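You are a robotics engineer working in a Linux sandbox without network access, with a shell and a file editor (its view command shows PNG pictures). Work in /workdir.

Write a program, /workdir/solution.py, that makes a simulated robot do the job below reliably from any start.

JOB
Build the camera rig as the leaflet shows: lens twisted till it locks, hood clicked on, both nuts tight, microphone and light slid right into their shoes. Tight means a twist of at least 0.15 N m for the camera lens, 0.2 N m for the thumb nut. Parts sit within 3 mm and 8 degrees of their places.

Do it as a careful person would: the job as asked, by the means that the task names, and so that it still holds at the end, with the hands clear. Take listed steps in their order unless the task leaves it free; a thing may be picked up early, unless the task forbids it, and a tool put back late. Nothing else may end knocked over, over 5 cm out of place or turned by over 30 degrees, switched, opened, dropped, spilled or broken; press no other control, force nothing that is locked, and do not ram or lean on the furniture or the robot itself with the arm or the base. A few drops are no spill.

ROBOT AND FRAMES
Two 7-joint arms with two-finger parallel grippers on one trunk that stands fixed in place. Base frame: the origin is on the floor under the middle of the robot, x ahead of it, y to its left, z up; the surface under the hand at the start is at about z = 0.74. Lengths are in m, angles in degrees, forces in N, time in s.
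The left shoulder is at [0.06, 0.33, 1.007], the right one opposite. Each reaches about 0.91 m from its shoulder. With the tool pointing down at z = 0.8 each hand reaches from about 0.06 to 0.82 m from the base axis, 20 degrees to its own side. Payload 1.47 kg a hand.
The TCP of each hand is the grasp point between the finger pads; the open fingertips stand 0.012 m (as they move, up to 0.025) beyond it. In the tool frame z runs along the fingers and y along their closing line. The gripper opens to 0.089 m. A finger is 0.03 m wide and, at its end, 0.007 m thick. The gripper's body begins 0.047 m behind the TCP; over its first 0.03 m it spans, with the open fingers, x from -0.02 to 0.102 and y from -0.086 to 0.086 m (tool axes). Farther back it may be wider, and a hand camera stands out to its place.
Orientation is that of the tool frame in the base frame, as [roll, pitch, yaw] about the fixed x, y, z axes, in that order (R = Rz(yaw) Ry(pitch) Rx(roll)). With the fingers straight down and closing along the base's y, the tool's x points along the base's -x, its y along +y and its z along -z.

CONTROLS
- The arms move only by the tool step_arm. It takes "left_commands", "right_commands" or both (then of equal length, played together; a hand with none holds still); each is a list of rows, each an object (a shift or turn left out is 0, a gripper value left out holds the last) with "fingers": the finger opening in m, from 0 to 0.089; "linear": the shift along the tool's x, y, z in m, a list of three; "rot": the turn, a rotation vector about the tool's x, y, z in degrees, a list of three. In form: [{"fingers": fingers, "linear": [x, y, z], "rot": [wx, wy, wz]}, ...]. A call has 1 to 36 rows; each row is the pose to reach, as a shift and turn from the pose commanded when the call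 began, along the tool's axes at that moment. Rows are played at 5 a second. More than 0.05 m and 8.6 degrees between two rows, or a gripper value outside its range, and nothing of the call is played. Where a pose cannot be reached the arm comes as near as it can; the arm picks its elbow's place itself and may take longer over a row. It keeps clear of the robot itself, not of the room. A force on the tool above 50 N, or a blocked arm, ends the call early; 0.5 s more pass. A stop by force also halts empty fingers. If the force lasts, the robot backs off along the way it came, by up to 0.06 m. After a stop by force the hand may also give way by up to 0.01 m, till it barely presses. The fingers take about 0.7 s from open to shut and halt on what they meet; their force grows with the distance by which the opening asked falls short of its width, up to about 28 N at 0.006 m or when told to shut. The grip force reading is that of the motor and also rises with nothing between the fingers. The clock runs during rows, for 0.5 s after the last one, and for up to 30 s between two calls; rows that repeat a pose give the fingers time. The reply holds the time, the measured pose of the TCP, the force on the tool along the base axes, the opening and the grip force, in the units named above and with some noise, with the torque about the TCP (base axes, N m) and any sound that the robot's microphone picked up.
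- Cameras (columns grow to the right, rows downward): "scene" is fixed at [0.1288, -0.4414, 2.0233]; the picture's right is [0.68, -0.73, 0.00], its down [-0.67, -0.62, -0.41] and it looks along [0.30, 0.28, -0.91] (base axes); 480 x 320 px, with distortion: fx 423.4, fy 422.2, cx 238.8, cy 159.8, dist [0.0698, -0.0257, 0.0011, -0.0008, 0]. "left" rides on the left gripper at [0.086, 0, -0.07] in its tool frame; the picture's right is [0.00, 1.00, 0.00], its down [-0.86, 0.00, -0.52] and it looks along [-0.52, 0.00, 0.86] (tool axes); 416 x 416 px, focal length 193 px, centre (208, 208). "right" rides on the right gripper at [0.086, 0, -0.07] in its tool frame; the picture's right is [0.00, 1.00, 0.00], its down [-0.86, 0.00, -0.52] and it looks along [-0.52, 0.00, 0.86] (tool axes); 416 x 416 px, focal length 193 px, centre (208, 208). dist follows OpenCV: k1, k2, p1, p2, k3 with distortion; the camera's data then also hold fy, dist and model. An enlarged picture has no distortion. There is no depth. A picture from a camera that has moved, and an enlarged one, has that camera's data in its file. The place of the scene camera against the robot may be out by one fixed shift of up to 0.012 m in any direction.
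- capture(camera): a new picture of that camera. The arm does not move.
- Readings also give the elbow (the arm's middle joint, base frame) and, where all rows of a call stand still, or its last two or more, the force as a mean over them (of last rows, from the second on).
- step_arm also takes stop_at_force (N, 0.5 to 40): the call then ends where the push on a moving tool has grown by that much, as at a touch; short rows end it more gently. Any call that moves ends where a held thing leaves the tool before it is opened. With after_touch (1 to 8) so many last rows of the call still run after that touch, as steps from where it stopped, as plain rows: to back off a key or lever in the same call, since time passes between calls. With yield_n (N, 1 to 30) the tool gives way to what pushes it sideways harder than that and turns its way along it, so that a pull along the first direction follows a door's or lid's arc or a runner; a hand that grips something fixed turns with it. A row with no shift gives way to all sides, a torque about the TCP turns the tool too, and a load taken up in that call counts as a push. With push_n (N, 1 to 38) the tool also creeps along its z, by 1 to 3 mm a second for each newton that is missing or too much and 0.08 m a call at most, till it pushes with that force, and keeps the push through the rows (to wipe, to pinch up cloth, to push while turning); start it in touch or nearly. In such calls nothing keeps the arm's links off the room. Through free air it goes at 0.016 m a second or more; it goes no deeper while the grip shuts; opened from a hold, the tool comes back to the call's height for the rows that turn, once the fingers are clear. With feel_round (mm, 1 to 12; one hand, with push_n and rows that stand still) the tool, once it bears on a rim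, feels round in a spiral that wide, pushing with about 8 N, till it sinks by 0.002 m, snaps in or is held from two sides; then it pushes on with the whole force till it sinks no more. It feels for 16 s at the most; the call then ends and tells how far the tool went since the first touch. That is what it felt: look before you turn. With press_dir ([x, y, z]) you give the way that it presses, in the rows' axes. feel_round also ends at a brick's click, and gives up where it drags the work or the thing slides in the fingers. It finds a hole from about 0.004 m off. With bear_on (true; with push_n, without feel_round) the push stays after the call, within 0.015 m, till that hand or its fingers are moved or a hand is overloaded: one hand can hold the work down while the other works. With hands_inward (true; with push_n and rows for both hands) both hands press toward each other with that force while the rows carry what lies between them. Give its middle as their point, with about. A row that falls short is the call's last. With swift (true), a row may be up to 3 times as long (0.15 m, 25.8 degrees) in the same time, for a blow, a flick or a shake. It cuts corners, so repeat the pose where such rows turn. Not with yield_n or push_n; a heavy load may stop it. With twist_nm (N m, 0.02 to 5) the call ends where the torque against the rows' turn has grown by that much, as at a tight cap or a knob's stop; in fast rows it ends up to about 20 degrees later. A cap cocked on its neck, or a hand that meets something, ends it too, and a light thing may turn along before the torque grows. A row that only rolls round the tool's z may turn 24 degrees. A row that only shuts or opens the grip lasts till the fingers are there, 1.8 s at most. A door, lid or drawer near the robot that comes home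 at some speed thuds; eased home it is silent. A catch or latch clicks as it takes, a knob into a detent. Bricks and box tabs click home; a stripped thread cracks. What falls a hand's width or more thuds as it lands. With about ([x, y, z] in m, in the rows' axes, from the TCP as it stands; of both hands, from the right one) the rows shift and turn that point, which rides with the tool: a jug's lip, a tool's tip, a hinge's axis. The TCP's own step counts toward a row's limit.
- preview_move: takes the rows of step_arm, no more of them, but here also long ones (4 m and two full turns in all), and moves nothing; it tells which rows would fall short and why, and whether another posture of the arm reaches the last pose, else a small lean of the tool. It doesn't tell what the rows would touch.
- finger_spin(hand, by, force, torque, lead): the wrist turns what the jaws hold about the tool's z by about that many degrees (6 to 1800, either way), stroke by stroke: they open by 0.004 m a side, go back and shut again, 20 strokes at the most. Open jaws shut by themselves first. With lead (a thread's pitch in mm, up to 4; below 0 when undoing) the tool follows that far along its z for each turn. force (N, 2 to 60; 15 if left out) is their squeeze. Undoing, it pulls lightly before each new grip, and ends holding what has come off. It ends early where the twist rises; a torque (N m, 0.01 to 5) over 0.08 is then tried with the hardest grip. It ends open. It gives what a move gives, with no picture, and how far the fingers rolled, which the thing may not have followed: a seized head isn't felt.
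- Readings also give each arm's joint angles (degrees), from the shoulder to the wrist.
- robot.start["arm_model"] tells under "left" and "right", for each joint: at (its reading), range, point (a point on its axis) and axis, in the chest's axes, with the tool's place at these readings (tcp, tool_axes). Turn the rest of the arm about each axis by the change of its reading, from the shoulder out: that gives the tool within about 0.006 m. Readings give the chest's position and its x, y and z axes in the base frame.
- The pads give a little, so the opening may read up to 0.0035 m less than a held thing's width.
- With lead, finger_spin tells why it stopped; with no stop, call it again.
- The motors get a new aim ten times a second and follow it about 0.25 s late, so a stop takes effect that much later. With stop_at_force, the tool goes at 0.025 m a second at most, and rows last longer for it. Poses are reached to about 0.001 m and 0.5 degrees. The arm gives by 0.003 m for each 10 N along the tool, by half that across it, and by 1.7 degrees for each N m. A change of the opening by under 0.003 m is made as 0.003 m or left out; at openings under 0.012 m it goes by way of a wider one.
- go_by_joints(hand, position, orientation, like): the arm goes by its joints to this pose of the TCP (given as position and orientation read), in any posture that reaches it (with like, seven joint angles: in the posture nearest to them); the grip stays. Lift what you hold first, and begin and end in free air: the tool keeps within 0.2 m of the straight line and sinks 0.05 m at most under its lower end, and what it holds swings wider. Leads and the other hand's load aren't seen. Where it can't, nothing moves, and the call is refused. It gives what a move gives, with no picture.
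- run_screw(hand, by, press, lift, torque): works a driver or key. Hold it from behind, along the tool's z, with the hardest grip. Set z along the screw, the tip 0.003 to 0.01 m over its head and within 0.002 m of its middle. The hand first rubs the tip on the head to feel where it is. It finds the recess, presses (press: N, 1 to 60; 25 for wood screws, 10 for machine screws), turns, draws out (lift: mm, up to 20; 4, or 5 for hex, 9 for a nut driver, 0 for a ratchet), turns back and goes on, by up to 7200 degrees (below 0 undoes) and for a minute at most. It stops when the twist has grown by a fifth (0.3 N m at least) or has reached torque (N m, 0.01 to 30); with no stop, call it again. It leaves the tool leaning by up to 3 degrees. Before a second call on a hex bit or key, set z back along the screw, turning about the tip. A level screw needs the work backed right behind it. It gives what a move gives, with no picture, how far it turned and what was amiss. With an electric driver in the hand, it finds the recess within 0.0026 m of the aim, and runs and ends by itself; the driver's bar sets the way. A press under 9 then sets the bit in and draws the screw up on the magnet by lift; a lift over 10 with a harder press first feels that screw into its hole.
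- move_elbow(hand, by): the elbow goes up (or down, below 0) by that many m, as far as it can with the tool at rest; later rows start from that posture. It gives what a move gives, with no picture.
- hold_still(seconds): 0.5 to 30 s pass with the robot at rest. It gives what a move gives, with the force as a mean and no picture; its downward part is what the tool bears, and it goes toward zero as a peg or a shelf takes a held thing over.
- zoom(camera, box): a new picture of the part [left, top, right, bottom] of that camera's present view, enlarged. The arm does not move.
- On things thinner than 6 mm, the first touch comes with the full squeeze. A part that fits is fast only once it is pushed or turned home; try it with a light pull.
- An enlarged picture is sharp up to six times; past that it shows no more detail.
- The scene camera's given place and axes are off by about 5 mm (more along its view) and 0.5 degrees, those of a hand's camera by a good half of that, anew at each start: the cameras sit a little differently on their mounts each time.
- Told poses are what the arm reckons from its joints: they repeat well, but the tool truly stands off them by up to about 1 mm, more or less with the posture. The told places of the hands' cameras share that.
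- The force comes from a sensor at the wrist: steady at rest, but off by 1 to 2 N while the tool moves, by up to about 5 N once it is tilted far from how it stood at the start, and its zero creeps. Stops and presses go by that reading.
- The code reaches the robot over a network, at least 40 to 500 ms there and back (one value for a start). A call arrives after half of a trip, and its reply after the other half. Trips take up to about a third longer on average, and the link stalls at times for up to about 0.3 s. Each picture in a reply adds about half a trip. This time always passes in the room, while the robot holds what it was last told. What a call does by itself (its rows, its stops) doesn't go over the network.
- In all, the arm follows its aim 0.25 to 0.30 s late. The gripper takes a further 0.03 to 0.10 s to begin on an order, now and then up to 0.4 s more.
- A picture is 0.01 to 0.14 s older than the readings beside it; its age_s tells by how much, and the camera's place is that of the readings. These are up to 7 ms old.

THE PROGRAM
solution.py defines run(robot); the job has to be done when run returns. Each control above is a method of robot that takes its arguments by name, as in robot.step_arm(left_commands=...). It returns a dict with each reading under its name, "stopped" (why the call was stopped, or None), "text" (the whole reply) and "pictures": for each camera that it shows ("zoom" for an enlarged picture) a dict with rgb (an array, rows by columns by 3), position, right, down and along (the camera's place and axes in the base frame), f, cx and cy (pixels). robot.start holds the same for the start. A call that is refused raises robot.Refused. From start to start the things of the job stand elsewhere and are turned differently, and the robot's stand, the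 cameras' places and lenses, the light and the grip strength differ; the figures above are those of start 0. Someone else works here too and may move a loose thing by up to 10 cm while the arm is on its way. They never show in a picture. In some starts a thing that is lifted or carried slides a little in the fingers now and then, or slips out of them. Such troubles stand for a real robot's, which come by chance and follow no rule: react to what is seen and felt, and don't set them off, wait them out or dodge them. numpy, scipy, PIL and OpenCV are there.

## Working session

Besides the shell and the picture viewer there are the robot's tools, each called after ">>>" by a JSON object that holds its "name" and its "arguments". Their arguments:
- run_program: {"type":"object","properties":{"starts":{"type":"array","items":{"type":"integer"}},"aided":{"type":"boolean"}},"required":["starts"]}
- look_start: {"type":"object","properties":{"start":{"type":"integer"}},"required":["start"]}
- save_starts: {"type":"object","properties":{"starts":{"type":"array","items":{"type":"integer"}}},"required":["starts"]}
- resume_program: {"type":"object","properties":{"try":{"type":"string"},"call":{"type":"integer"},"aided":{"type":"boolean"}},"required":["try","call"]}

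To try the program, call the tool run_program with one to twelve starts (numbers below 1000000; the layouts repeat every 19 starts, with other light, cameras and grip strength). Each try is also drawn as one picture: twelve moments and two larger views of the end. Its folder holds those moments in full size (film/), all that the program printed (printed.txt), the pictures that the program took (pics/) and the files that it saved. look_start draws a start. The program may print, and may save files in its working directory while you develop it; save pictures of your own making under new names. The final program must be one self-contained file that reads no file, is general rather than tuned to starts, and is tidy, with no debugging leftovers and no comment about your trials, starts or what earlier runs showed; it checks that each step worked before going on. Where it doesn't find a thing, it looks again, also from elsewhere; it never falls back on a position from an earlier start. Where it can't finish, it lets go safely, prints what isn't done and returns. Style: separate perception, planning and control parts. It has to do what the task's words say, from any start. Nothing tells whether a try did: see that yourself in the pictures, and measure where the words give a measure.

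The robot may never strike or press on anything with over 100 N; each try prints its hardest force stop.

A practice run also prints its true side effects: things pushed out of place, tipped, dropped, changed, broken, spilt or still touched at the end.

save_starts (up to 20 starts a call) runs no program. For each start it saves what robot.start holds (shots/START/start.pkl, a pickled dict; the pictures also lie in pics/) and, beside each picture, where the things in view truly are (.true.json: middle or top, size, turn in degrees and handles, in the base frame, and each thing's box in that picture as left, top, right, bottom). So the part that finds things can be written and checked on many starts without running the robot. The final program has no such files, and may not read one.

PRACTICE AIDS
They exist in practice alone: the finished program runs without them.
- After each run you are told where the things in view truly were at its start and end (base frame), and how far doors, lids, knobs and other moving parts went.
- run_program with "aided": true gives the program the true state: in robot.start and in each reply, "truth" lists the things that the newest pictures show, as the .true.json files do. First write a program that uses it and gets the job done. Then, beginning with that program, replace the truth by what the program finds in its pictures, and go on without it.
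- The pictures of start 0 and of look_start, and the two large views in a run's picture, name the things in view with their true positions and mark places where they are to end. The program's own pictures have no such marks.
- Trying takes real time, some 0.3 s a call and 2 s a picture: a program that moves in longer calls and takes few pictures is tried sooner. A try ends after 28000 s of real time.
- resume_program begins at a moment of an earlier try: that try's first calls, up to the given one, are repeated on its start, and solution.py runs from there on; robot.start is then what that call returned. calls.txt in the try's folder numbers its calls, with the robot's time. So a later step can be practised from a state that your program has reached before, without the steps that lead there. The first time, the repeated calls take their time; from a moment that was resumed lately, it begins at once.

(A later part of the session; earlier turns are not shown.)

```bash
cd /workdir && cat src/60_arms.py src/70_handle.py
```

```text
# ======================================================================================
# Control: the arms
# ======================================================================================

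class Arms:
    """The robot's calls, in poses of the base frame; every reply updates the hands."""

    def __init__(self, robot, hands):
        self.robot, self.hands = robot, hands
        self.read(robot.start)
        for hand in hands:
            hand.aim = hand.pose

    def read(self, reading):
        self.reading = reading
        for hand in self.hands:
            rotation = Rotation.from_euler("xyz", reading[hand.name + "_orientation"], degrees=True)
            hand.pose = pose(rotation.as_matrix(), reading[hand.name + "_position"])
            hand.joints = np.array(reading[hand.name + "_joint angles"], float)
            hand.gap = float(np.clip(reading[hand.name + "_finger_gap"], 0, 0.089))
            hand.force = np.array(reading.get(hand.name + "_mean force", reading[hand.name + "_force"]))
            hand.torque = np.array(reading[hand.name + "_ft_torque"])

    def heard(self, *sounds):
        lines = [line for line in self.reading["text"].split("\n") if line.startswith("heard")]
        return any(sound in line for sound in sounds for line in lines)

    def call(self, control, **arguments):
        try:
            self.read(getattr(self.robot, control)(**arguments))
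        except self.robot.Refused as refusal:
            raise Refusal(f"{control} was refused: {refusal}") from refusal
        stopped = self.reading["stopped"]
        for words, meaning in (("passed its limit", "a hand ran into something"), ("left the tool", "it slipped")):
            if words in (stopped or ""):
                for hand in self.hands:
                    hand.aim = hand.pose
                raise Trouble(meaning)
        return stopped

    @staticmethod
    def rows(hand, poses):
        return [{"linear": step[:3, 3].tolist(), "rot": rotation_vector(step).tolist()}
                for step in (inverse(hand.aim) @ p for p in poses)]

    def can_follow(self, hand, poses):
        """Whether the arm, from its present posture, reaches all along a way."""
        with contextlib.suppress(self.robot.Refused):
            reply = self.robot.preview_move(**{hand.name + "_commands": self.rows(hand, poses)})
            return "every row is in reach" in reply["text"]
        return False

    def play(self, hand, poses, fingers=None, **options):
        """Plays one row for each pose; gives why the call stopped, or None."""
        start, rows = hand.aim, self.rows(hand, poses)
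        if fingers is not None:
            rows[0]["fingers"] = float(fingers)
        stopped = self.call("step_arm", **{hand.name + "_commands": rows}, **options)
        if stopped and "row's line" in stopped:
            line = [blend(a, b, s) for a, b in zip([start] + poses, poses) for s in np.linspace(0, 1, 9)]
            hand.aim = min(line, key=lambda p: np.dot(difference(p, hand.pose), (1, MM)))
        elif stopped or "push_n" in options or "out of reach" in self.reading["text"]:
            hand.aim = hand.pose
        else:
            hand.aim = poses[-1]
        return stopped

    def follow(self, hand, poses, stride=0.025, sweep=6.0, fingers=None, **options):
        """Goes along straight lines through the poses, by so many metres and degrees a row at most."""
        rows = []
        for a, b in zip([hand.aim] + poses, poses):
            n = int(max(np.array(difference(a, b)) / (stride, sweep))) + 1
            rows += [blend(a, b, (k + 1) / n) for k in range(n)]
        rows.append(rows[-1])
        for k in range(0, len(rows), 34):
            stopped = self.play(hand, rows[k:k + 34], fingers, **options)
            if stopped:
                return stopped
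        return None

    def glide(self, hand, poses, **options):
        """A move through free air, which has to arrive."""
        stopped = self.follow(hand, poses, **options)
        if not stopped and np.any(np.greater(difference(hand.pose, poses[-1]), (2 * MM, 1))):
            hand.aim = hand.pose
            stopped = self.follow(hand, poses[-1:], **options)
        distance, angle = difference(hand.pose, poses[-1])
        if stopped or distance > 4 * MM or angle > 3:
            hand.aim = hand.pose
            raise Trouble(f"the {hand.name} hand did not get to its pose ({stopped or 'it fell short'})")

    def settle(self, hand, target):
        """Goes to a pose close by as exactly as the arm can."""
        aim = target
        for _ in range(3):
            self.play(hand, [aim] * 2)
            distance, angle = difference(hand.pose, target)
            if distance < 0.5 * MM and angle < 0.3:
                return
            aim = aim @ blend(np.eye(4), inverse(hand.pose) @ target, 0.7)

    def touch(self, hand, target, force, stride=0.004, **options):
        """Goes toward a pose till the push has grown by the force; tells whether it touched."""
        return bool(self.follow(hand, [target], stride, stop_at_force=force, **options))

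    def swing(self, hand, target, joints):
        """Goes to a pose by the joints, into the posture given."""
        angles = Rotation.from_matrix(target[:3, :3]).as_euler("xyz", degrees=True)
        stopped = self.call("go_by_joints", hand=hand.name, position=target[:3, 3].tolist(),
                            orientation=angles.tolist(), like=joints.tolist())
        arrived = not stopped and difference(hand.pose, target)[0] < 4 * MM
        hand.aim = target if arrived else hand.pose
        if not arrived:
            raise Trouble(f"the {hand.name} arm did not get to its pose ({stopped or 'it fell short'})")

    def set_fingers(self, hand, gap):
        self.play(hand, [hand.aim], gap)

    def press(self, hand, direction, force, **options):
        """Presses along a direction of the base frame, standing still."""
        way = hand.aim[:3, :3].T @ direction
        return self.play(hand, [hand.aim] * 5, push_n=force, press_dir=way.tolist(), **options)

    def nudge(self, hand, step):
        """Shifts the aim by a short step and reads the force at rest."""
        aim = moved(hand.aim, step)
        self.play(hand, [blend(hand.aim, aim, 0.5)] + [aim] * 4)

    def relax(self, hand, free):
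        """Gives way till the force is as it was in free air, so that the hand won't spring when it lets go."""
        for _ in range(4):
            load = hand.force - free
            if np.linalg.norm(load) < 2.5:
                break
            self.nudge(hand, 0.45 * MM * load)
        if difference(hand.aim, hand.pose)[0] > 3 * MM:
            hand.aim = hand.pose

    def spin(self, hand, degrees, torque, lead):
        """Turns what the jaws hold about the tool's z, stroke by stroke; tells whether it came tight."""
        stopped = self.call("finger_spin", hand=hand.name, by=degrees, torque=torque, lead=lead)
        hand.aim = hand.pose
        return "rose to the torque" in (stopped or "")


# ======================================================================================
# Control: looking for things, taking them and carrying them
# ======================================================================================

class Handler:
    """Moves the hands about and brings things from where they lie to where they are wanted."""

    def __init__(self, robot):
        self.world = World()
        self.arms = Arms(robot, self.world.hands)
        self.eyes = Eyes(robot, self.world)
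        self.planner = Planner(self.world, robot.start)
        self.last_reach = None

    # ---- moving about

    def rise(self, hand):
        """Lifts a hand from where it is into free air."""
        if hand.pose[2, 3] < GATE_Z - 0.01:
            clear = raised(hand.aim, np.clip(0.86 - hand.aim[2, 3], 0.01, 0.09))
            self.arms.glide(hand, [clear, self.planner.gate(hand, clear)], stride=0.02)
            self.check_load(hand)

    def back_off(self, hand, distance=0.06):
        self.arms.glide(hand, [hand.aim @ shift(z=-distance)], stride=0.012)

    def withdraw(self, hand):
        """Opens an unladen hand a little and draws it back from whatever it is at."""
        self.arms.set_fingers(hand, min(hand.gap + 0.01, WIDEST))
        self.back_off(hand)

    def travel(self, reach):
        """Takes a hand to the gate of a reach, by way of its home or a middle posture where need be."""
        hand = reach.hand
        self.rise(hand)
        if np.abs(hand.joints - reach.joints).max() < 8 and difference(hand.aim, reach.poses[0])[0] < MM:
            return
        for route in self.planner.routes(reach):
            try:
                for tool, joints in route:
                    self.arms.swing(hand, tool, joints)
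            except Refusal:
                continue
            return self.check_load(hand)
        raise Trouble(f"there is no free way for the {hand.name} arm")

    def park(self, hand):
        self.travel(self.planner.homes[hand])

    def make_room(self, hand):
        """Sends the other hand home; where this one is in its way, it goes home first."""
        try:
            self.park(hand.other)
        except Trouble:
            self.park(hand)
            self.park(hand.other)

    def enter(self, reach, count, alone=True):
        """Takes a hand to the gate of a reach and on through so many of its poses."""
        hand, self.last_reach = reach.hand, reach
        if alone:
            self.make_room(hand)
        self.travel(reach)
        self.arms.glide(hand, reach.poses[:count + 1], stride=0.02, fingers=None if self.world.load(hand) else reach.gap)

    def carry(self, reach, inward):
        """Takes a laden hand to the first of some poses: low over the things if it can, else by the reach's gate."""
        hand, self.last_reach = reach.hand, reach
        self.make_room(hand)
        ways = self.planner.low_ways(hand, inward[0])
        way = next((way for way in ways if self.arms.can_follow(hand, way + inward[1:])), None)
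        if not way:
            self.travel(reach)
        self.arms.glide(hand, way or inward[:1], stride=0.02)
        self.check_load(hand)

    def check_load(self, hand):
        thing = self.world.load(hand)
        if thing and hand.gap < 0.5 * thing.width:
            thing.lose()
            raise Trouble(f"the {thing.name} slipped out of the fingers")

    # ---- looking for things

    def scan(self, near=None):
        """Views of the table from above by the free hands: all of it, or the part near a point."""
        views = []
        for hand in self.world.hands:
            for reach in self.planner.stations(hand, near) if not self.world.load(hand) else ():
                self.make_room(hand)
                self.travel(reach)
                if hand.gap < WIDEST - 0.005:
                    self.arms.set_fingers(hand, WIDEST)
                views.append(self.eyes.look(hand))
        return views

    def calibrate(self):
        base, views = self.world.base, []
        for hand in self.world.hands[::-1]:
            self.make_room(hand)
            for reach in self.planner.calibration_tour(hand):
                self.travel(reach)
                views.append(self.eyes.look(hand, base.cloud()))
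        return self.eyes.calibrate(views)

    def survey(self):
        """Finds all the parts and the room round them, and measures the hands' cameras on the base."""
        world = self.world
        for _ in range(3):
            views = self.scan()
            self.eyes.search(Chart(views), [world.base], 1)
            if world.base.known and self.calibrate():
                break
            world.base.lose()
        else:
            raise Trouble("the base was not found")
        chart = Chart(views)
        self.eyes.search(chart, world.lost(), 1)
        world.clutter, world.bare = chart.room(world.known())

    def find(self, thing):
        """Looks for a lost thing near its last place, then all over the table."""
        for near in (thing.last_seen, None):
            views = self.scan(near)
            for other in self.world.loose():
                if self.eyes.missed(views, other):
                    other.lose()
            self.eyes.search(Chart(views), self.world.lost())
            if thing.known:
                return
        raise Trouble(f"the {thing.name} was not found")

    # ---- taking and passing

    def grip(self, thing, hand, grasp):
        """Shuts the fingers on a thing and checks that it is between them."""
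        self.arms.set_fingers(hand, 0)
        if abs(hand.gap - grasp.width) > min(0.005, 0.6 * grasp.width):
            self.arms.set_fingers(hand, grasp.opening(0.016))
            self.back_off(hand)
            raise Trouble(f"the fingers did not close on the {thing.name} as expected")

    def close_in(self, hand, tool):
        """The last stretch to a grasp; it ends at a touch."""
        self.arms.touch(hand, tool, 6, 0.005)
        if difference(hand.pose, tool)[0] > 0.004:
            self.back_off(hand, 0.05)
            raise Trouble("a finger touched something on its way in")

    def pick(self, thing, reach):
        hand, planned = reach.hand, thing.pose
        self.enter(reach, 1)
        for back in (0.04, 0):
            if not self.eyes.locate([self.eyes.look(hand, thing.surroundings())], thing):
                thing.lose()
                raise Trouble(f"the {thing.name} is not where it was")
            tool = thing.pose @ inverse(planned) @ reach.poses[-1]
            if not self.planner.still_fits(reach, tool):
                raise Trouble(f"the {thing.name} lies otherwise than planned")
            if back:
                self.arms.glide(hand, [tool @ shift(z=-0.085), tool @ shift(z=-back)], stride=0.01)
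        self.close_in(hand, tool)
        self.grip(thing, hand, reach.grasp)
        thing.take(hand, tool @ inverse(reach.grasp.tool))
        self.arms.glide(hand, [raised(hand.aim, 0.03)], stride=0.008)
        self.check_load(hand)

    def inspect_held(self, thing):
        """Measures how a thing lies in its hand."""
        hand = thing.carrier
        if not self.eyes.locate_held([self.eyes.look(hand, thing.surroundings())], thing):
            raise Trouble(f"the {thing.name} does not show in the fingers")

    def hand_over(self, thing, give, take):
        giver, taker = give.hand, take.hand
        self.carry(give, give.poses[-1:])
        self.inspect_held(thing)
        self.enter(take, 1, alone=False)
        views = [self.eyes.look(hand, thing.surroundings()) for hand in (taker, giver)]
        seen = self.eyes.locate_held(views, thing)
        tool = thing.pose @ take.grasp.tool
        if not seen or clearance(tool, take.gap, gripper_cloud(giver.pose, giver.gap), False) < -0.002:
            raise Trouble(f"the {thing.name} does not lie right for the other hand")
        self.arms.glide(taker, [tool @ shift(z=-0.1), tool @ shift(z=-0.045)], stride=0.012)
        self.close_in(taker, tool)
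        self.grip(thing, taker, take.grasp)
        self.arms.set_fingers(giver, give.gap)
        thing.take(taker, tool @ inverse(take.grasp.tool))
        self.back_off(giver, 0.12)

    def bring(self, thing, site, plan=None):
        """Gets a thing into a hand that can take it to a site; gives that hand's reach."""
        for _ in range(4):
            plan = plan or self.planner.transfer(thing, site)
            if not plan:
                self.set_aside(thing, site)
                continue
            (pick, meeting, place), plan = plan, None
            if pick:
                self.pick(thing, pick)
            if meeting:
                self.hand_over(thing, *meeting)
            self.inspect_held(thing)
            if np.all(np.less(difference(inverse(thing.local), place.grasp.tool), (0.008, 12))):
                return place
        raise Trouble(f"there is no way to bring the {thing.name} to its place")

    # ---- setting down

    def let_go(self, thing, hand, host=None):
        self.arms.set_fingers(hand, min(thing.width + self.planner.RELEASE_ROOM, WIDEST))
        thing.put(thing.goal() if host else thing.pose, host)
        self.back_off(hand)

    def set_down(self, thing, site, plan=None):
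        """Stands a thing on the table, lowering it till the table bears it."""
        place = self.bring(thing, site, plan)
        hand = place.hand
        tools = site.tools(Grasp(inverse(thing.local), thing.width), place.twin)
        self.carry(place, tools)
        weight = max(-hand.force[2], 0)
        for _ in range(3):
            self.arms.touch(hand, raised(tools[-1], -0.006), weight + 3)
            self.check_load(hand)
            if hand.pose[2, 3] < tools[-1][2, 3] + 0.004:
                break
        self.let_go(thing, hand)
        thing.put(site.seat @ place.twin)
        if not self.eyes.locate([self.eyes.look(hand, thing.surroundings())], thing):
            thing.lose()
            raise Trouble(f"the {thing.name} did not stay where it was set down")

    def set_aside(self, thing, onward=None):
        """Moves a thing to a free spot, from which it can go on to a site if one is given."""
        found = self.planner.stopover(thing, onward)
        if not found:
            raise Trouble(f"there is no place to set the {thing.name} down")
        self.set_down(thing, *found)
```

```bash
cd /workdir && cat src/80_job.py dev/hook.py dev/lg.sh
```

```text
# ======================================================================================
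# Control: joining parts
# ======================================================================================

class Fitter(Handler):
    """Joins a part to the rig, in one of the ways that the leaflet shows, and checks the joint."""

    LENS_TWIST, NUT_TWIST = 0.28, 0.35
    CAMERA_HOLDS = tuple(Pinch((x, 19, 22), EZ, 44, (14, 8)) for x in (-45, 45))

    def __init__(self, robot):
        super().__init__(robot)
        self.watching = False

    # ---- lining up

    def views_of(self, thing, hand):
        """Pictures of a part and its seat by the hand at work, and by the other one if it is watching."""
        area = np.vstack([thing.surroundings(), apply(thing.goal(), thing.kind.cloud), thing.host.cloud()])
        views = [self.eyes.look(h, area) for h in ((hand, hand.other) if self.watching else (hand,))]
        if not self.eyes.locate_rig(views):
            self.doubt_rig = True
            raise Trouble("the base does not show where it was")
        return views

    def sight(self, thing):
        """Measures a held part and the rig in the same pictures."""
        self.check_load(thing.carrier)
        if not self.eyes.locate_held(self.views_of(thing, thing.carrier), thing):
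            raise Trouble(f"the {thing.name} does not show in the fingers")

    def post_watch(self, thing, busy):
        """Brings the free hand's camera to a place from which it sees the work from another side."""
        reach = self.planner.lookout(thing.carrier.other, thing, busy)
        if reach:
            self.enter(reach, 1, alone=False)
        self.watching = reach is not None

    @contextlib.contextmanager
    def lined_up(self, thing):
        """Brings a part just before its seat; gives the hand and its poses for moves in the seat's frame.

        After trouble, the hand leaves by the way it came.
        """
        site = rig_site(thing)
        place = self.bring(thing, site)
        hand, way = place.hand, site.way

        def tool(move):
            return thing.goal() @ move @ place.twin @ inverse(thing.local)

        self.carry(place, [tool(move) for move in way])
        self.post_watch(thing, [tool(way[1]), tool(way[-1]), tool(way[-1]) @ shift(z=-0.06), place.poses[0]])
        self.sight(thing)
        self.arms.glide(hand, [tool(way[0])], stride=0.01)
        outside = hand.aim
        try:
            self.arms.touch(hand, tool(way[1]), 4)
            self.sight(thing)
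            self.arms.settle(hand, tool(way[1]))
            yield hand, tool
        except Trouble:
            if thing.carrier is hand:
                self.arms.touch(hand, outside, 8, 0.005)
            else:
                self.withdraw(hand)
            raise

    @contextlib.contextmanager
    def steadied(self, hand, thing, pinches, busy):
        """Has a hand hold a fitted part still while the other hand works at the busy poses."""
        reach = self.planner.steadying(hand, thing, pinches, busy)
        if not reach:
            raise Trouble(f"the {thing.name} can't be held still")
        self.enter(reach, 1, alone=False)
        self.close_in(hand, reach.poses[-1])
        self.grip(thing, hand, reach.grasp)
        self.watching = True
        try:
            yield
        finally:
            self.watching = False
            self.withdraw(hand)
            self.rise(hand)

    # ---- pushing and checking

    def slide_home(self, thing, hand, target, force=5):
        """Moves a part straight into a loose seat till it bears there; on the rim, it feels for the way in."""
        direction, start, free = unit(target[:3, 3] - hand.aim[:3, 3]), hand.aim, hand.force
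        for search in (3, 3, 5, None):
            short = (target - hand.pose)[:3, 3] @ direction
            touched = self.arms.touch(hand, moved(hand.aim, (max(short, 0) + 0.007) * direction), force)
            self.check_load(hand)
            short = (target - hand.pose)[:3, 3] @ direction
            if -0.004 < short < 0.002 and (touched or (free - hand.force) @ direction > 1.5):
                return
            if short < 0 or not search:
                break
            self.arms.press(hand, direction, 8, feel_round=search)
            self.arms.relax(hand, free)
        self.arms.touch(hand, start, 8)
        raise Trouble(f"the {thing.name} did not go into its place")

    def shove(self, hand, direction, free, limit, step):
        """Pushes step by step till a catch is heard or the push reaches a limit; tells whether either came."""
        for _ in range(14):
            if self.arms.heard("snap", "click") or (free - hand.force) @ direction > limit:
                return True
            self.arms.nudge(hand, step * direction)
        return False

    def confirm(self, thing, hand):
        """Checks in pictures that a part sits in its place."""
        offset = self.eyes.misplacement(self.views_of(thing, hand), thing)
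        if offset is None or offset[0] > 3 * MM or offset[1] > 8:
            print("CONFIRM FAILED", thing.name, offset)

    # ---- the kinds of joint

    def drop_in(self, thing):
        """Lowers a part into its brackets or over the posts."""
        with self.lined_up(thing) as (hand, tool):
            free = hand.force
            self.slide_home(thing, hand, tool(np.eye(4)))
            self.arms.relax(hand, free * (1, 1, 0))
            self.let_go(thing, hand, thing.host)
        self.confirm(thing, hand)

    def twist_on(self, lens):
        """Pushes the lens into the mount and turns it clockwise, stroke by stroke, till it is tight."""
        with self.lined_up(lens) as (hand, tool):
            self.arms.glide(hand, [tool(shift(z=0.009) @ turn(EZ, 20))], sweep=4)
            self.slide_home(lens, hand, tool(turn(EZ, 20)), 3)
            centre, axis, start = lens.pose[:3, 3], lens.pose[:3, 2], hand.aim
            for _ in range(6):
                if self.twist(hand, centre, axis):
                    break
                if lens.carrier is hand and not self.holds_fast(hand, axis):
                    raise Trouble("the lens did not catch in its mount")
                lens.put(lens.goal(), lens.host)
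                self.arms.set_fingers(hand, lens.width + 0.01)
                self.arms.glide(hand, [start], sweep=5)
                self.arms.set_fingers(hand, 0)
            else:
                raise Trouble("the lens did not lock")
            self.let_go(lens, hand, lens.host)
        self.confirm(lens, hand)

    def twist(self, hand, centre, axis):
        """One clockwise stroke about an axis, slow where the torque rises; tells whether it came tight."""
        def turn_by(degrees):
            self.arms.play(hand, [turn_about(centre, axis, -degrees) @ hand.aim] * 4)
            print("twist", degrees, hand.moment(centre, axis), hand.force)
            return hand.moment(centre, axis)

        slack = turn_by(0)
        stroke = [turn_about(centre, axis, -degrees) @ hand.aim for degrees in range(2, 41, 2)]
        if not self.arms.play(hand, stroke + stroke[-1:] * 2, twist_nm=0.15):
            return False
        tight = any(turn_by(1.5) - slack > self.LENS_TWIST for _ in range(8))
        for _ in range(8):
            if turn_by(-1.5) - slack < 0.12:
                break
        return tight

    def holds_fast(self, hand, direction):
        """Tries a joint with a light pull."""
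        before = hand.force
        self.arms.nudge(hand, 0.003 * direction)
        pull = (before - hand.force) @ direction
        print("pull", pull, hand.force)
        self.arms.nudge(hand, -0.003 * direction)
        return pull > 1.0

    def click_on(self, hood):
        """Pushes the hood onto the lens till it clicks, while the other hand holds the camera."""
        with self.lined_up(hood) as (hand, tool):
            with self.steadied(hand.other, self.world.things["camera"], self.CAMERA_HOLDS, [tool(np.eye(4))]):
                self.sight(hood)
                self.arms.settle(hand, tool(shift(z=0.009)))
                free, inward = hand.force, -hood.goal()[:3, 2]
                self.slide_home(hood, hand, tool(shift(z=0.001)))
                self.shove(hand, inward, free, 32, 0.003)
                clicked = self.arms.heard("snap", "click")
                self.arms.relax(hand, free)
                if not clicked and not self.holds_fast(hand, -inward):
                    raise Trouble("the hood did not click")
                self.let_go(hood, hand, hood.host)
        self.confirm(hood, hand)

    def screw_on(self, nut):
        """Sets a nut on its post's thread and spins it down tight."""
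        with self.lined_up(nut) as (hand, tool):
            self.slide_home(nut, hand, tool(shift(z=0.007)), 4)
            nut.put(nut.goal(), nut.host)
            for _ in range(6):
                if self.arms.spin(hand, 900, self.NUT_TWIST, 1.15):
                    break
                self.arms.settle(hand, moved(hand.aim, (nut.pose - hand.aim)[:3, 3] * (1, 1, 0)))
            else:
                raise Trouble(f"the {nut.name} did not come tight")
            self.back_off(hand)
        self.confirm(nut, hand)

    def slide_in(self, thing):
        """Sets a foot on the bar, toe first, and slides it along that into its shoe, up to the stop."""
        with self.lined_up(thing) as (hand, tool):
            free, along = hand.force, thing.goal()[:3, 1]
            for aside in (0, 0.002, -0.002):
                start = shift(aside, -0.0235, 0) @ turn_about((0, 0.01, 0), EX, -1)
                self.arms.settle(hand, tool(raised(start, 0.004)))
                if not self.arms.touch(hand, tool(raised(start, -0.005)), 2, 0.002):
                    raise Trouble(f"the {thing.name} did not meet the bar")
                self.arms.nudge(hand, -0.0006 * EZ)
                mouth = hand.aim
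                self.arms.touch(hand, moved(mouth, 0.029 * along), 5, 0.002)
                stopped = self.shove(hand, along, free, 4.5, 0.001)
                short = (tool(np.eye(4)) - hand.pose)[:3, 3] @ along
                self.arms.relax(hand, free)
                self.check_load(hand)
                if stopped and abs(short) < 0.003:
                    break
                self.arms.touch(hand, mouth, 6, 0.003)
            else:
                raise Trouble(f"the {thing.name} did not go into its shoe")
            self.let_go(thing, hand, thing.host)
        self.confirm(thing, hand)

    def slot_in(self, thing):
        """Lays the filter against the light's face and slides it down that into the slot."""
        with self.lined_up(thing) as (hand, tool):
            self.arms.touch(hand, tool(shift(0, -0.003, 0.0375)), 4, 0.002)
            self.arms.touch(hand, tool(shift(0, 0.002, 0.0375)), 1.5, 0.001)
            print("face", (inverse(thing.goal()) @ thing.pose)[:3, 3] * 1000, hand.force)
            self.slide_home(thing, hand, raised(hand.aim, (tool(np.eye(4)) - hand.aim)[2, 3]), 4)
            self.let_go(thing, hand, thing.host)
        self.confirm(thing, hand)


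# ======================================================================================
# The job
# ======================================================================================

class Builder(Fitter):
    """The steps of the leaflet."""

    TRIES = 6

    def attempt(self, step, thing):
        """Does a step, and tries it again after trouble."""
        self.world.pair_up()
        for _ in range(self.TRIES):
            try:
                for needed in (self.world.base, thing):
                    if not needed.known:
                        self.find(needed)
                return step(thing)
            except Trouble as trouble:
                print(f"{thing.name}: {trouble}")
                self.recover()
        raise Trouble(f"the {thing.name} could not be dealt with")

    def recover(self):
        if self.last_reach:
            self.planner.shunned.append((self.last_reach.hand, self.last_reach.poses[-1]))
        for hand in self.world.hands:
            with contextlib.suppress(Trouble):
                self.check_load(hand)
            with contextlib.suppress(Trouble):
                if not self.world.load(hand) and hand.pose[2, 3] < GATE_Z - 0.1:
                    self.withdraw(hand)
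                self.rise(hand)

    def face_base(self, base):
        """Turns the base round if its lens side faces away."""
        if base.pose[0, 1] < 0 or base.carrier:
            if not base.carrier:
                self.turned = base.pose @ turn(EZ, 180)
            self.set_down(base, table_site(self.turned))

    def make_way(self, _):
        """Sets aside the parts that would hinder the work, or that the growing rig would hem in."""
        for listing in (self.planner.in_the_way, self.planner.hemmed_in):
            for thing in listing():
                with contextlib.suppress(Trouble):
                    self.attempt(self.set_aside, thing)

    def steps(self):
        things = self.world.things
        return [(step, things[name]) for step, name in [
            (self.face_base, "base"), (self.drop_in, "battery"), (self.drop_in, "camera"), (self.make_way, "base"),
            (self.twist_on, "lens"), (self.click_on, "hood"), (self.drop_in, "left grip"), (self.drop_in, "right grip"),
            (self.drop_in, "bar"), (self.screw_on, "left nut"), (self.screw_on, "right nut"),
            (self.slide_in, "microphone"), (self.slide_in, "light"), (self.slot_in, "filter")]]


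def run(robot):
    builder = Builder(robot)
    builder.survey()
    for step, thing in builder.steps():
        builder.attempt(step, thing)

# ---- development hook
import time, pickle, traceback, sys, os
np.set_printoptions(precision=2,suppress=True,linewidth=200)
NAMES={'rig base':'base','video camera':'camera','battery pack':'battery','top bar':'bar','wooden grip':'grip','shotgun microphone':'microphone','video light':'light','amber filter':'filter','camera lens':'lens','lens hood':'hood','thumb nut':'nut'}
LOG=open('log.txt','w',buffering=1)
def log(*a): print(*a,file=LOG)
_print=print
def print(*a,**k):
    if not (a and a[0] in('twist','pull','face')): _print(*a,**k)
    if 'file' not in k: _print('##',*a,file=LOG)
PV=1
class Spy:
    def __init__(s,r,n=0):
        s.r=r; s.n=n; s.start=r.start; s.Refused=r.Refused; s.truth={}; s.t=0; s.W=None; s.stale={}; s.cpu=time.process_time()
    def __getattr__(s,name):
        def f(**kw):
            cpu=time.process_time()-s.cpu
            try: L=getattr(s.r,name)(**kw)
            except s.Refused as e:
                log('   REFUSED',name,e); raise
            finally: s.cpu=time.process_time()
            if name=='preview_move':
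                log('       preview',L['text'][:150]); s.n+=PV; return L
            s.n+=1; s.last=L
            who=[f.name for f in traceback.extract_stack()[:-1] if f.name not in('call','play','follow','f','run','attempt','<module>','<listcomp>','<lambda>','wrapped','_run_code','_run_module_as_main','__enter__','__exit__')][-3:]
            h=kw.get('hand') or kw.get('camera') or ('left' if 'left_commands' in kw else 'right' if 'right_commands' in kw else None)
            opt={k:v for k,v in kw.items() if k in('stop_at_force','push_n','feel_round','twist_nm','yield_n','by','torque','lead')}
            txt=''
            if 't' in L: s.t=L['t']
            for k in ([h] if h else ['left','right']):
                if k+'_position' in L:
                    txt+=' %s %s F%s g%.1f'%(k[0],np.array(L[k+'_position'])*1000,np.array(L.get(k+'_mean force',L[k+'_force'])),L[k+'_finger_gap']*1000)
            extra=[k[:260] for k in L['text'].split('\n') if not k.startswith(('left','right','chest','t:','stops so','picture','truth','stopped')) and name not in('zoom','capture')]
            st=(L.get('stopped') or '').replace('the force on the tool ','').split('; the commanded')[0][:200]
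            log('%d t%.0f%s %s %s'%(s.n,s.t,' cpu%.1f'%cpu if cpu>1 else '','>'.join(who),name if name!='step_arm' else ''),opt or '',txt,st,extra or '')
            for t in L.get('truth') or []:
                k=NAMES.get(t['name'])
                if k and name in('zoom','capture'): s.truth.setdefault(s.n,[]).append((k,t))
            if s.W and name in('zoom','capture'):
                for t in s.W.known():
                    c=[(np.linalg.norm(np.array(u['centre'])-t.middle()),u) for k,u in s.truth.get(s.n,[]) if k==t.name.split()[-1]]
                    if c:
                        d,u=min(c,key=lambda c:c[0]); two=t.name.endswith(('nut','grip')) and len(c)<2 and d>0.105
                        if d>(0.0035 if isinstance(t.carrier,Hand) else 0.007) and not two and abs(d-s.stale.get(t.name,0))>0.002 and s.n>30:
                            s.stale[t.name]=d; log('       STALE',t.name,'in hand' if isinstance(t.carrier,Hand) else '',(t.middle()-u['centre'])*1000,'tilt',u.get('tilt'))
            return L
        return f
def truth_err(t):
    c=[(np.linalg.norm(np.array(u['centre'])-t.middle()),u) for k,u in SPY.truth.get(SPY.n,[]) if k==t.name.split()[-1]]
    if not c: return ''
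    u=min(c,key=lambda c:c[0])[1]
    return 'err%s'%((t.middle()-u['centre'])*1000).round(1)
SHOT=[0]
def overlay(views,things,tag):
    ims=[]
    for v in views[:3]:
        im=cv2.resize((255*(v.rgb/255.)**0.75).astype(np.uint8),None,fx=1.5,fy=1.5,interpolation=cv2.INTER_CUBIC)
        for k,t in enumerate(things):
            at=inverse(v.camera)@t.pose
            o=Outline(v,t.shape,lambda x:at,None,[(sh,inverse(v.camera)@w) for sh,w in v.grippers+[(u.shape,u.pose) for u in SPY.W.known() if u is not t]]); o.trace(0)
            for p in o.pixels(0): cv2.circle(im,tuple(int(a) for a in ((p+0.5)*1.5-0.5)*16),12,[(0,255,0),(255,0,255),(0,255,255),(255,255,0)][k%4],-1,cv2.LINE_AA,4)
        ims.append(im)
    os.makedirs('ov',exist_ok=True)
    cv2.imwrite('ov/%03d_%s.jpg'%(SPY.n,tag),np.hstack(ims)[...,::-1])
def watch(name):
    old=getattr(Eyes,name)
    def wrapped(self,views,*a,**k):
        W=SPY.W; thing=a[0] if a else W.base; before=thing.pose; os.makedirs('fit',exist_ok=True); self.sup=[]
        pickle.dump(dict(name=name,thing=thing.name,views=[(cv2.imencode('.png',v.rgb)[1],v.told,v.f,v.centre,v.hand.name) for v in views],
            hands=[(h.pose,h.gap,h.mount,h.flaw) for h in W.hands],things={n:(getattr(t.carrier,'name',None),t.local,t.found,t.width) for n,t in W.things.items()},truth=SPY.truth.get(SPY.n,[])),open('fit/%03d_%s.pkl'%(SPY.n,name),'wb'))
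        r=old(self,views,*a,**k)
        d=difference(before,thing.pose)
        log('      ',name,thing.name,'moved %.1f mm %.1f deg'%(d[0]*1000,d[1]),self.sup,truth_err(thing))
        if name!='locate_rig' or not r:
            overlay(views,[t for t in W.known() if t.carrier or t in (thing,W.base)],name+'_'+thing.name.replace(' ','_'))
        return r
    setattr(Eyes,name,wrapped)
for n in ('locate','locate_held','locate_rig','misplacement'): watch(n)
_t=Eyes.track
def trk(self,*a):
    r=_t(self,*a); self.sup.append(round(float(r),2)); return r
Eyes.track=trk; Eyes.sup=[]
_find=Chart.find
def cf(self,thing,*a):
    r=_find(self,thing,*a); log('       find',thing.name,'%.2f'%r[0],None if r[1] is None else (r[1][:3,3]*1000,round(yaw_of(r[1])),round(r[1][2,2],1))); return r
Chart.find=cf
_tr=Planner.transfer
def tr(self,thing,*a):
    r=_tr(self,thing,*a)
    if sys._getframe(1).f_code.co_name=='bring': log('       plan',thing.name,r and [(x.hand.name,'tilt %.0f'%angle_between(x.poses[-1][:3,2],-EZ),'tcp',x.grasp.tool[:3,3]*1000,'gap %.0f'%(x.gap*1000)) for x in (r[0],r[2]) if x],r and bool(r[1]))
    return r
Planner.transfer=tr
_lw=Planner.low_ways
def lw(self,hand,target):
    n=0
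    for w in _lw(self,hand,target):
        n+=1; log('       low way',[round(p[2,3]*1000) for p in [hand.aim]+w],'turn %.0f'%difference(hand.aim,target)[1]); yield w
    log('       NO LOW WAY after',n)
Planner.low_ways=lw
def dump(b,k):
    W=b.world
    st=dict(k=k,n=SPY.n,clutter=W.clutter,bare=W.bare,hands=[(h.aim,h.mount,h.flaw) for h in W.hands],things={n:(getattr(t.carrier,'name',None),t.local,t.found,t.width) for n,t in W.things.items()},start={a:SPY.start[a] for a in('arm_model','chest position','pictures')})
    pickle.dump(st,open('state%02d.pkl'%k,'wb')); log('STATE',k,'call',SPY.n)
def restore(b,st):
    W=b.world; W.clutter,W.bare=st['clutter'],st['bare']
    for h,v in zip(W.hands,st['hands']): h.aim,h.mount,h.flaw=v
    for n,(c,l,f,w) in st['things'].items():
        t=W.things[n]; t.carrier=W.things.get(c) or {h.name:h for h in W.hands}.get(c); t.local,t.found,t.width=l,f,w
        if t.fitted: t.local=t.seat
def run(robot):
    global SPY
    st=pickle.loads(RESUME) if RESUME else None
    SPY=Spy(robot,st['n'] if st else 0)
    if st: SPY.start={**robot.start,**st['start']}
    b=Builder(SPY); SPY.W=b.world; b.TRIES=TRIES
    t0=time.time()
    try:
        if st: restore(b,st)
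        else: b.survey(); print('lost',[t.name for t in b.world.lost()])
        for k,(step,thing) in enumerate(b.steps()):
            if st and k<st['k']: continue
            dump(b,k)
            if k>=UPTO: break
            b.attempt(step,thing)
        else: dump(b,k+1)
        if 'extra' in globals(): extra(b)
    except Trouble as e: print('GAVE UP',e)
    except Exception: print('CRASH',traceback.format_exc()[-600:])
    print('real %.0f cpu %.0f'%(time.time()-t0,time.process_time()))
#!/bin/bash
# lg.sh RUN FROM TO : compact log
f=$(ls -d /workdir/runs/$1*|head -1)/log.txt
awk -v a=${2:-0} -v b=${3:-99999} '/^[0-9]+ t/{n=$1} n>=a&&n<=b' $f | grep -v "look zoom\|look capture" | sed 's/  */ /g; s/stopped in row/STOP/; s/ (left hand)//; s/ (right hand)//; s/changed by as much as was asked/force/; s/stop_at_force/saf/' | cut -c1-${W:-200}
```

```bash
cd /workdir && ls runs | tail -20 && grep -n "##\|STATE" runs/037_start13/log.txt | cut -c1-170 | head -60
```

```text
031_start0
032_start0
033_start0
034_start1
034_start2
034_start3
034_start4
035_start1
035_start2
035_start3
035_start4
035_start5
035_start6
036_start3
037_start1
037_start13
037_start2
037_start5
037_start7
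037_start8
61:## lost []
62:STATE 0 call 47
63:STATE 1 call 47
101:STATE 2 call 73
159:STATE 3 call 116
164:## lens: the left hand did not get to its pose (it fell short)
169:## lens: the left hand did not get to its pose (it fell short)
174:## lens: the left hand did not get to its pose (it fell short)
262:## bar: there is no place to set the bar down
266:## bar: there is no place to set the bar down
267:## bar: there is no place to set the bar down
268:## bar: there is no place to set the bar down
380:## filter: the fingers did not close on the filter as expected
399:## filter: the fingers did not close on the filter as expected
418:## filter: the fingers did not close on the filter as expected
437:## filter: the fingers did not close on the filter as expected
440:STATE 4 call 330
486:## lens: the lens did not go into its place
520:## lens: the lens did not go into its place
553:## lens: the lens did not go into its place
575:## lens: the base does not show where it was
578:## GAVE UP the lens could not be dealt with
579:## real 2435 cpu 638
```

```bash
cd /workdir && W=260 dev/lg.sh 037_start13 108 128; echo ....; W=260 dev/lg.sh 037_start13 330 372
```

```text
 locate_rig base moved 0.3 mm 0.2 deg [0.86] err[0.3 0.1 2.7]
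 locate_held camera moved 0.3 mm 0.1 deg [0.77] err[-0. -1. 1.3]
110 t193 cpu1.7 drop_in>lined_up>settle l [651.1 -61.3 831.2] F[-0.1 0.2 -3.7] g43.9 
111 t195 drop_in>slide_home>touch {'saf': 5} l [650.2 -62. 818.6] F[-2.1 -0.5 -2.5] g43.9 STOP 6: force 
112 t196 drop_in>relax>nudge l [650.1 -61.9 818.6] F[-1.15 -0.51 -0.95] g43.9 
113 t198 drop_in>let_go>set_fingers l [650.6 -61.8 817.4] F[ 0.04 0.02 -0.28] g52.5 
114 t199 let_go>back_off>glide l [650.3 -45.9 875. ] F[ 0.2 0.2 -0.2] g52.8 
 locate_rig base moved 0.2 mm 0.1 deg [0.8] err[0.3 0.3 2.6]
 misplacement camera moved 0.2 mm 0.1 deg [np.float64(0.7), np.float64(0.5), np.float64(0.5)] err[-0.3 -0.6 1.8]
STATE 3 call 116
117 t231 cpu540.0 travel>rise>glide r [ 545.4 -226. 999.9] F[-0.1 0.4 -1.1] g87.6 
118 t235 park>travel>swing go_by_joints r [ 329.6 -419.9 1100.4] F[0.5 0.4 0. ] g87.6 
119 t236 travel>rise>glide l [650.5 -45.3 951.5] F[ 0.5 -0.1 -0.5] g52.5 
120 t237 travel>rise>glide l [650.2 -44.4 956.8] F[ 0. 0.3 -0.6] g52.8 
## lens: the left hand did not get to its pose (it fell short)
121 t238 recover>rise>glide l [649.9 -43.4 962.1] F[ 0.2 0.3 -0.7] g52.8 
122 t239 recover>rise>glide l [650. -43.3 964.9] F[ 0.1 0. -0.2] g52.5 
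123 t242 cpu2.8 travel>rise>glide l [649.8 -41.9 970.4] F[ 0.2 0.4 -0.4] g52.8 
124 t243 travel>rise>glide l [649.5 -42. 973.3] F[-0.3 0.1 -0.5] g52.8 
## lens: the left hand did not get to its pose (it fell short)
125 t244 recover>rise>glide l [650.2 -40.7 978.8] F[ 0.3 0.7 -0.4] g52.8 
126 t245 recover>rise>glide l [649.1 -40.6 982.1] F[ 0.1 0.4 -0.6] g52.5 
127 t249 cpu2.8 travel>rise>glide l [648.8 -40. 985.5] F[0.3 0.5 0. ] g52.8 
128 t249 travel>rise>glide l [649.4 -38.7 988.9] F[ 0.1 0.2 -0.4] g52.8 
## lens: the left hand did not get to its pose (it fell short)
....
330 t616 recover>rise>glide r [ 484.3 -25.8 1000. ] F[1.6 0.7 0. ] g3.1 
STATE 4 call 330
 plan lens [('left', 'tilt 60', 'tcp', array([ 8.58, 0. , 31.95]), 'gap 72'), ('left', 'tilt 36', 'tcp', array([ 8.58, 0. , 31.95]), 'gap 63')] False
331 t621 cpu1.9 park>travel>swing go_by_joints r [ 329.6 -420.4 1099.8] F[ 0.5 0.4 -0.5] g3.1 
332 t624 enter>travel>swing go_by_joints l [385.6 -93.8 999.9] F[-0.3 0.2 0.2] g78.0 
333 t627 pick>enter>glide l [386.2 -94. 815.5] F[-0.1 0.6 0.5] g72.0 
 locate lens moved 1.6 mm 0.1 deg [0.95] err[-0.1 -0.8 0.6]
335 t629 bring>pick>glide l [418.8 -75. 792.7] F[0. 0.3 0.8] g72.0 
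 locate lens moved 0.3 mm 0.0 deg [0.94] err[ 0. -0.6 0.4]
337 t632 pick>close_in>touch {'saf': 6} l [448.8 -57.9 772. ] F[-0.2 0.2 0.7] g72.0 
338 t634 pick>grip>set_fingers l [448.7 -58. 773.1] F[0.04 0.22 0.88] g54.1 
339 t635 bring>pick>glide l [448.3 -58.1 802.4] F[-0.3 0.2 -0.6] g54.1 
 STALE right nut [ 28.22 -44.05 0.4 ] tilt 0
 locate_held lens moved 1.8 mm 0.6 deg [0.95] err[-0.6 -1.2 1.1]
 low way [803, 803, 809, 815, 795] turn 159
 preview left hand would fall short: row 3, 4, 5, 6, 7 (row 3: joint 7 at its end (1 is at the shoulder); short by 0.016 m and 20.0 degrees; another posture of
 low way [803, 803, 809, 815, 795] turn 159
 preview left hand would fall short: row 3, 4, 5, 6, 7 (row 3: joint 7 at its end (1 is at the shoulder); short by 0.004 m and 17.0 degrees; another posture of
 NO LOW WAY after 2
343 t638 travel>rise>glide l [448.7 -57.8 999.8] F[-0.4 0.6 -0.5] g54.1 
344 t644 carry>travel>swing go_by_joints l [ 567.7 -109.3 1000.6] F[ 0.1 0.3 -1.2] g53.6 
345 t648 lined_up>carry>glide l [ 566.6 -109.1 795.3] F[-0.1 0.3 -1. ] g53.6 
346 t650 enter>travel>swing go_by_joints r [ 635.2 -178.4 1000.2] F[1.2 0.1 0.1] g3.1 
347 t652 post_watch>enter>glide r [ 635.8 -179.1 969.3] F[1. 0.3 0. ] g3.1 
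 locate_rig base moved 2.7 mm 0.1 deg [0.79] err[-0.2 0.3 0.1]
 locate_held lens moved 2.3 mm 0.8 deg [0.75] err[0.3 0.4 0.4]
350 t656 cpu2.8 twist_on>lined_up>glide l [ 565.4 -109.1 794.5] F[ 0.4 0.1 -0.6] g53.6 
351 t657 twist_on>lined_up>touch {'saf': 4} l [ 584.3 -108.9 794.7] F[ 0.1 0.3 -0.9] g53.6 
 locate_rig base moved 0.7 mm 0.1 deg [0.76] err[-0.5 0.6 0.7]
 locate_held lens moved 0.3 mm 0.4 deg [0.82] err[ 0.3 -0.2 0.4]
354 t661 cpu2.7 twist_on>lined_up>settle l [ 583.5 -108.8 795.1] F[ 0.5 0.4 -0.9] g53.6 
355 t662 twist_on>lined_up>settle l [ 583.6 -108.7 794.7] F[ 0.3 0.2 -1. ] g53.6 
356 t663 twist_on>lined_up>settle l [ 583.7 -108.8 795.4] F[ 0.6 0.3 -0.9] g53.6 
357 t665 twist_on>glide l [ 583.6 -105.8 794.1] F[ 0.5 0.3 -1.4] g53.6 
358 t667 twist_on>slide_home>touch {'saf': 3} l [ 590. -105.8 794.8] F[ 0.6 0.4 -0.9] g53.6 STOP 4: force 
359 t679 twist_on>slide_home>press {'push_n': 8, 'feel_round': 3} l [ 600. -103.9 796.2] F[-6.77 0.11 0.7 ] g53.6 STOP 5: it sank and bears again, or is held from two sides ['the left tool went since the first touch: [0.0072, 0.0022, 0.001]']
360 t680 slide_home>relax>nudge l [ 596.7 -103.6 796.5] F[ 1.36 -0.52 -2.76] g53.6 
361 t682 twist_on>slide_home>touch {'saf': 3} l [ 600. -104.2 796.5] F[-0.8 0.8 -1.6] g53.6 STOP 3: force 
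362 t684 twist_on>slide_home>touch {'saf': 8} l [ 584.6 -106.1 794.6] F[ 0.8 0.2 -1.1] g53.6 
363 t685 twist_on>lined_up>touch {'saf': 8} l [ 565. -108.9 794.2] F[ 0.2 0. -0.8] g53.6 
## lens: the lens did not go into its place
364 t688 recover>rise>glide l [ 566.1 -109.5 1000.4] F[ 0.4 0.2 -1. ] g53.6 
365 t690 recover>rise>glide r [ 636. -179.3 1000.9] F[ 1.6 0.6 -0.5] g3.1 
 plan lens [('left', 'tilt 36', 'tcp', array([ 9.17, 0.34, 34.12]), 'gap 63')] False
 STALE battery [-6.99 -1.54 -0.2 ] tilt 0
 STALE camera [-6.98 -1.4 -0.16] tilt 90
 locate_held lens moved 1.4 mm 1.8 deg [0.87] err[-0.1 0.5 0.9]
367 t693 park>travel>swing go_by_joints r [ 330. -419.7 1099.8] F[ 0.4 0.3 -0.4] g3.1 
 low way [1000, 1000, 897, 795, 795] turn 1
 preview every row is in reach
369 t696 lined_up>carry>glide l [ 565.7 -108.7 795. ] F[ 0.58 0.13 -1.16] g53.6 
370 t699 enter>travel>swing go_by_joints r [ 635.3 -178.5 999.8] F[ 1.5 0.6 -0.1] g3.1 
371 t701 post_watch>enter>glide r [ 635.1 -179.6 967.3] F[1. 0.8 0.1] g3.1 
```

```bash
cd /workdir && for f in runs/*/log.txt; do if grep -q "twist_on>slide_home" $f; then echo "== $f"; grep -B3 -A6 "twist_on>slide_home>touch {'stop_at_force': [345]" $f | grep -v "look\|locate\|STALE" | sed 's/  */ /g' | cut -c1-210 | head -14; fi; done | head -150
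```

```text
== runs/024_start0/log.txt
== runs/025_start0/log.txt
== runs/034_start1/log.txt
== runs/034_start2/log.txt
== runs/034_start3/log.txt
== runs/034_start4/log.txt
== runs/037_start13/log.txt
```

```bash
cd /workdir && W=200 dev/lg.sh 037_start13 372 440 | grep -v "travel\|rise\|low way\|preview"
```

```text
 locate_rig base moved 7.3 mm 0.2 deg [0.81] err[ 0.6 -0.1 1.8]
 locate_held lens moved 1.0 mm 1.1 deg [0.82] err[-0.2 0.6 0.8]
374 t704 cpu2.4 twist_on>lined_up>glide l [ 571.8 -108.3 796.4] F[ 0.3 0.5 -0.9] g53.6 
375 t706 twist_on>lined_up>touch {'saf': 4} l [ 591.2 -108.4 795.7] F[ 0.4 0.2 -0.9] g53.6 
 STALE filter in hand [-0.1 2.07 3.11] tilt 30
 locate_rig base moved 1.5 mm 0.1 deg [0.76] err[ 0.3 -0.2 0.3]
 locate_held lens moved 0.4 mm 0.5 deg [0.81] err[0.2 0.3 0.7]
378 t710 cpu2.7 twist_on>lined_up>settle l [ 591.1 -108.1 794.5] F[ 0.6 0.4 -1. ] g53.6 
379 t711 twist_on>lined_up>settle l [ 590. -108. 794.6] F[ 0.4 0.1 -1.1] g53.6 
380 t713 twist_on>glide l [ 590.2 -104.6 793.8] F[ 0.6 0.4 -1.2] g53.6 
381 t714 twist_on>slide_home>touch {'saf': 3} l [ 595.5 -104.9 793.7] F[ 0. 0.6 -0.6] g53.6 STOP 3: force 
382 t723 twist_on>slide_home>press {'push_n': 8, 'feel_round': 3} l [ 604.6 -102.7 797.4] F[-6.48 1.08 0.68] g53.6 STOP 5: it sank and bears again, or is held from two sides ['the left tool went since
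383 t724 slide_home>relax>nudge l [ 601.3 -102.5 797.2] F[ 1.27 -0.27 -2.7 ] g53.6 
384 t726 twist_on>slide_home>touch {'saf': 3} l [ 604.4 -102.9 797.5] F[-0.7 0.7 -1.3] g53.6 STOP 3: force 
385 t727 twist_on>slide_home>touch {'saf': 8} l [ 590.6 -104.9 793.4] F[ 0.6 0.5 -1.4] g53.6 
386 t729 twist_on>lined_up>touch {'saf': 8} l [ 571.5 -107.7 795.5] F[ 0.4 0.4 -1. ] g53.3 
## lens: the lens did not go into its place
 plan lens [('left', 'tilt 36', 'tcp', array([ 9.22, 0.28, 34.2 ]), 'gap 62')] False
 locate_held lens moved 0.6 mm 3.0 deg [0.9] err[-0.6 0.4 1.1]
392 t740 lined_up>carry>glide l [ 572.6 -108. 796.4] F[ 0.53 0.33 -1.23] g53.3 
394 t744 post_watch>enter>glide r [ 641.7 -178.3 966.9] F[ 1. 0.2 -0.2] g3.1 
 locate_rig base moved 4.5 mm 0.1 deg [0.75] err[0.6 0.1 0.5]
 locate_held lens moved 1.5 mm 1.6 deg [0.8] err[0.2 0.7 0.8]
397 t748 cpu2.4 twist_on>lined_up>glide l [ 576. -107.3 796.7] F[ 0.9 0.4 -1.2] g53.3 
398 t750 twist_on>lined_up>touch {'saf': 4} l [ 594.9 -106.9 796.9] F[ 0.6 0.4 -1.3] g53.3 
 locate_rig base moved 1.2 mm 0.1 deg [0.79] err[0.8 0.2 1.7]
 locate_held lens moved 0.4 mm 0.5 deg [0.81] err[-0.2 0.1 0.6]
401 t753 cpu2.5 twist_on>lined_up>settle l [ 594.8 -106.7 798.3] F[ 0.4 0.3 -1.3] g53.3 
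402 t754 twist_on>lined_up>settle l [ 594.9 -106.7 798.2] F[ 0.5 0.3 -1.3] g53.3 
403 t755 twist_on>lined_up>settle l [ 595.9 -106.4 798.9] F[ 0.4 0.4 -1.1] g53.3 
404 t757 twist_on>glide l [ 595.3 -102.5 797.2] F[ 0.7 0.6 -1.4] g53.3 
405 t758 twist_on>slide_home>touch {'saf': 3} l [ 601.4 -102.2 796.9] F[ 0.6 0.8 -0.2] g53.3 STOP 3: force 
406 t770 twist_on>slide_home>press {'push_n': 8, 'feel_round': 3} l [ 610. -104.1 798.9] F[-6.69 0.95 0.87] g52.8 STOP 5: it sank and bears again, or is held from two sides ['the left tool went since 
407 t772 slide_home>relax>nudge l [ 609.1 -103.7 798.9] F[ 4.59 -1.68 -3.81] g52.8 
408 t774 slide_home>relax>nudge l [ 609.2 -104.5 798.7] F[ 1.55 2.03 -1.39] g52.8 
409 t774 twist_on>slide_home>touch {'saf': 3} l [ 609.4 -105. 798.5] F[ 1.8 1.3 -1.7] g52.8 STOP 2: force 
410 t776 twist_on>slide_home>touch {'saf': 8} l [ 604.3 -103.9 797.7] F[-0.5 0.9 -1.1] g52.8 STOP 4: force 
411 t777 twist_on>lined_up>touch {'saf': 8} l [ 600.2 -104.4 797.3] F[-3.2 1.7 -0.6] g52.8 STOP 3: force 
## lens: the lens did not go into its place
 plan lens [('left', 'tilt 34', 'tcp', array([11.93, 0.28, 34.06]), 'gap 62')] False
 STALE battery [-29.67 -1.82 15.79] tilt 125
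 STALE camera [-7.68 -9.77 1.74] tilt 9
 STALE filter in hand [ 2.08 -3.38 -12.72] tilt 85
 locate_held lens moved 0.7 mm 0.3 deg [0.9] err[-0.4 0.4 0.5]
419 t790 lined_up>carry>glide l [ 572.7 -106.7 793.7] F[ 0.75 0.54 -1.35] g53.3 
420 t791 lined_up>carry>glide l [ 577.2 -106.7 798.1] F[ 0.6 0.9 -1.2] g53.3 
422 t796 post_watch>enter>glide r [ 646.1 -176.1 967.7] F[ 1.3 0.3 -0.3] g3.1 
 STALE filter in hand [-2.92 6.41 3.31] tilt 47
 locate_rig base moved 0.8 mm 0.1 deg [0.45] err[2.9 1.2 0.9]
## lens: the base does not show where it was
## GAVE UP the lens could not be dealt with
## real 2435 cpu 638
```

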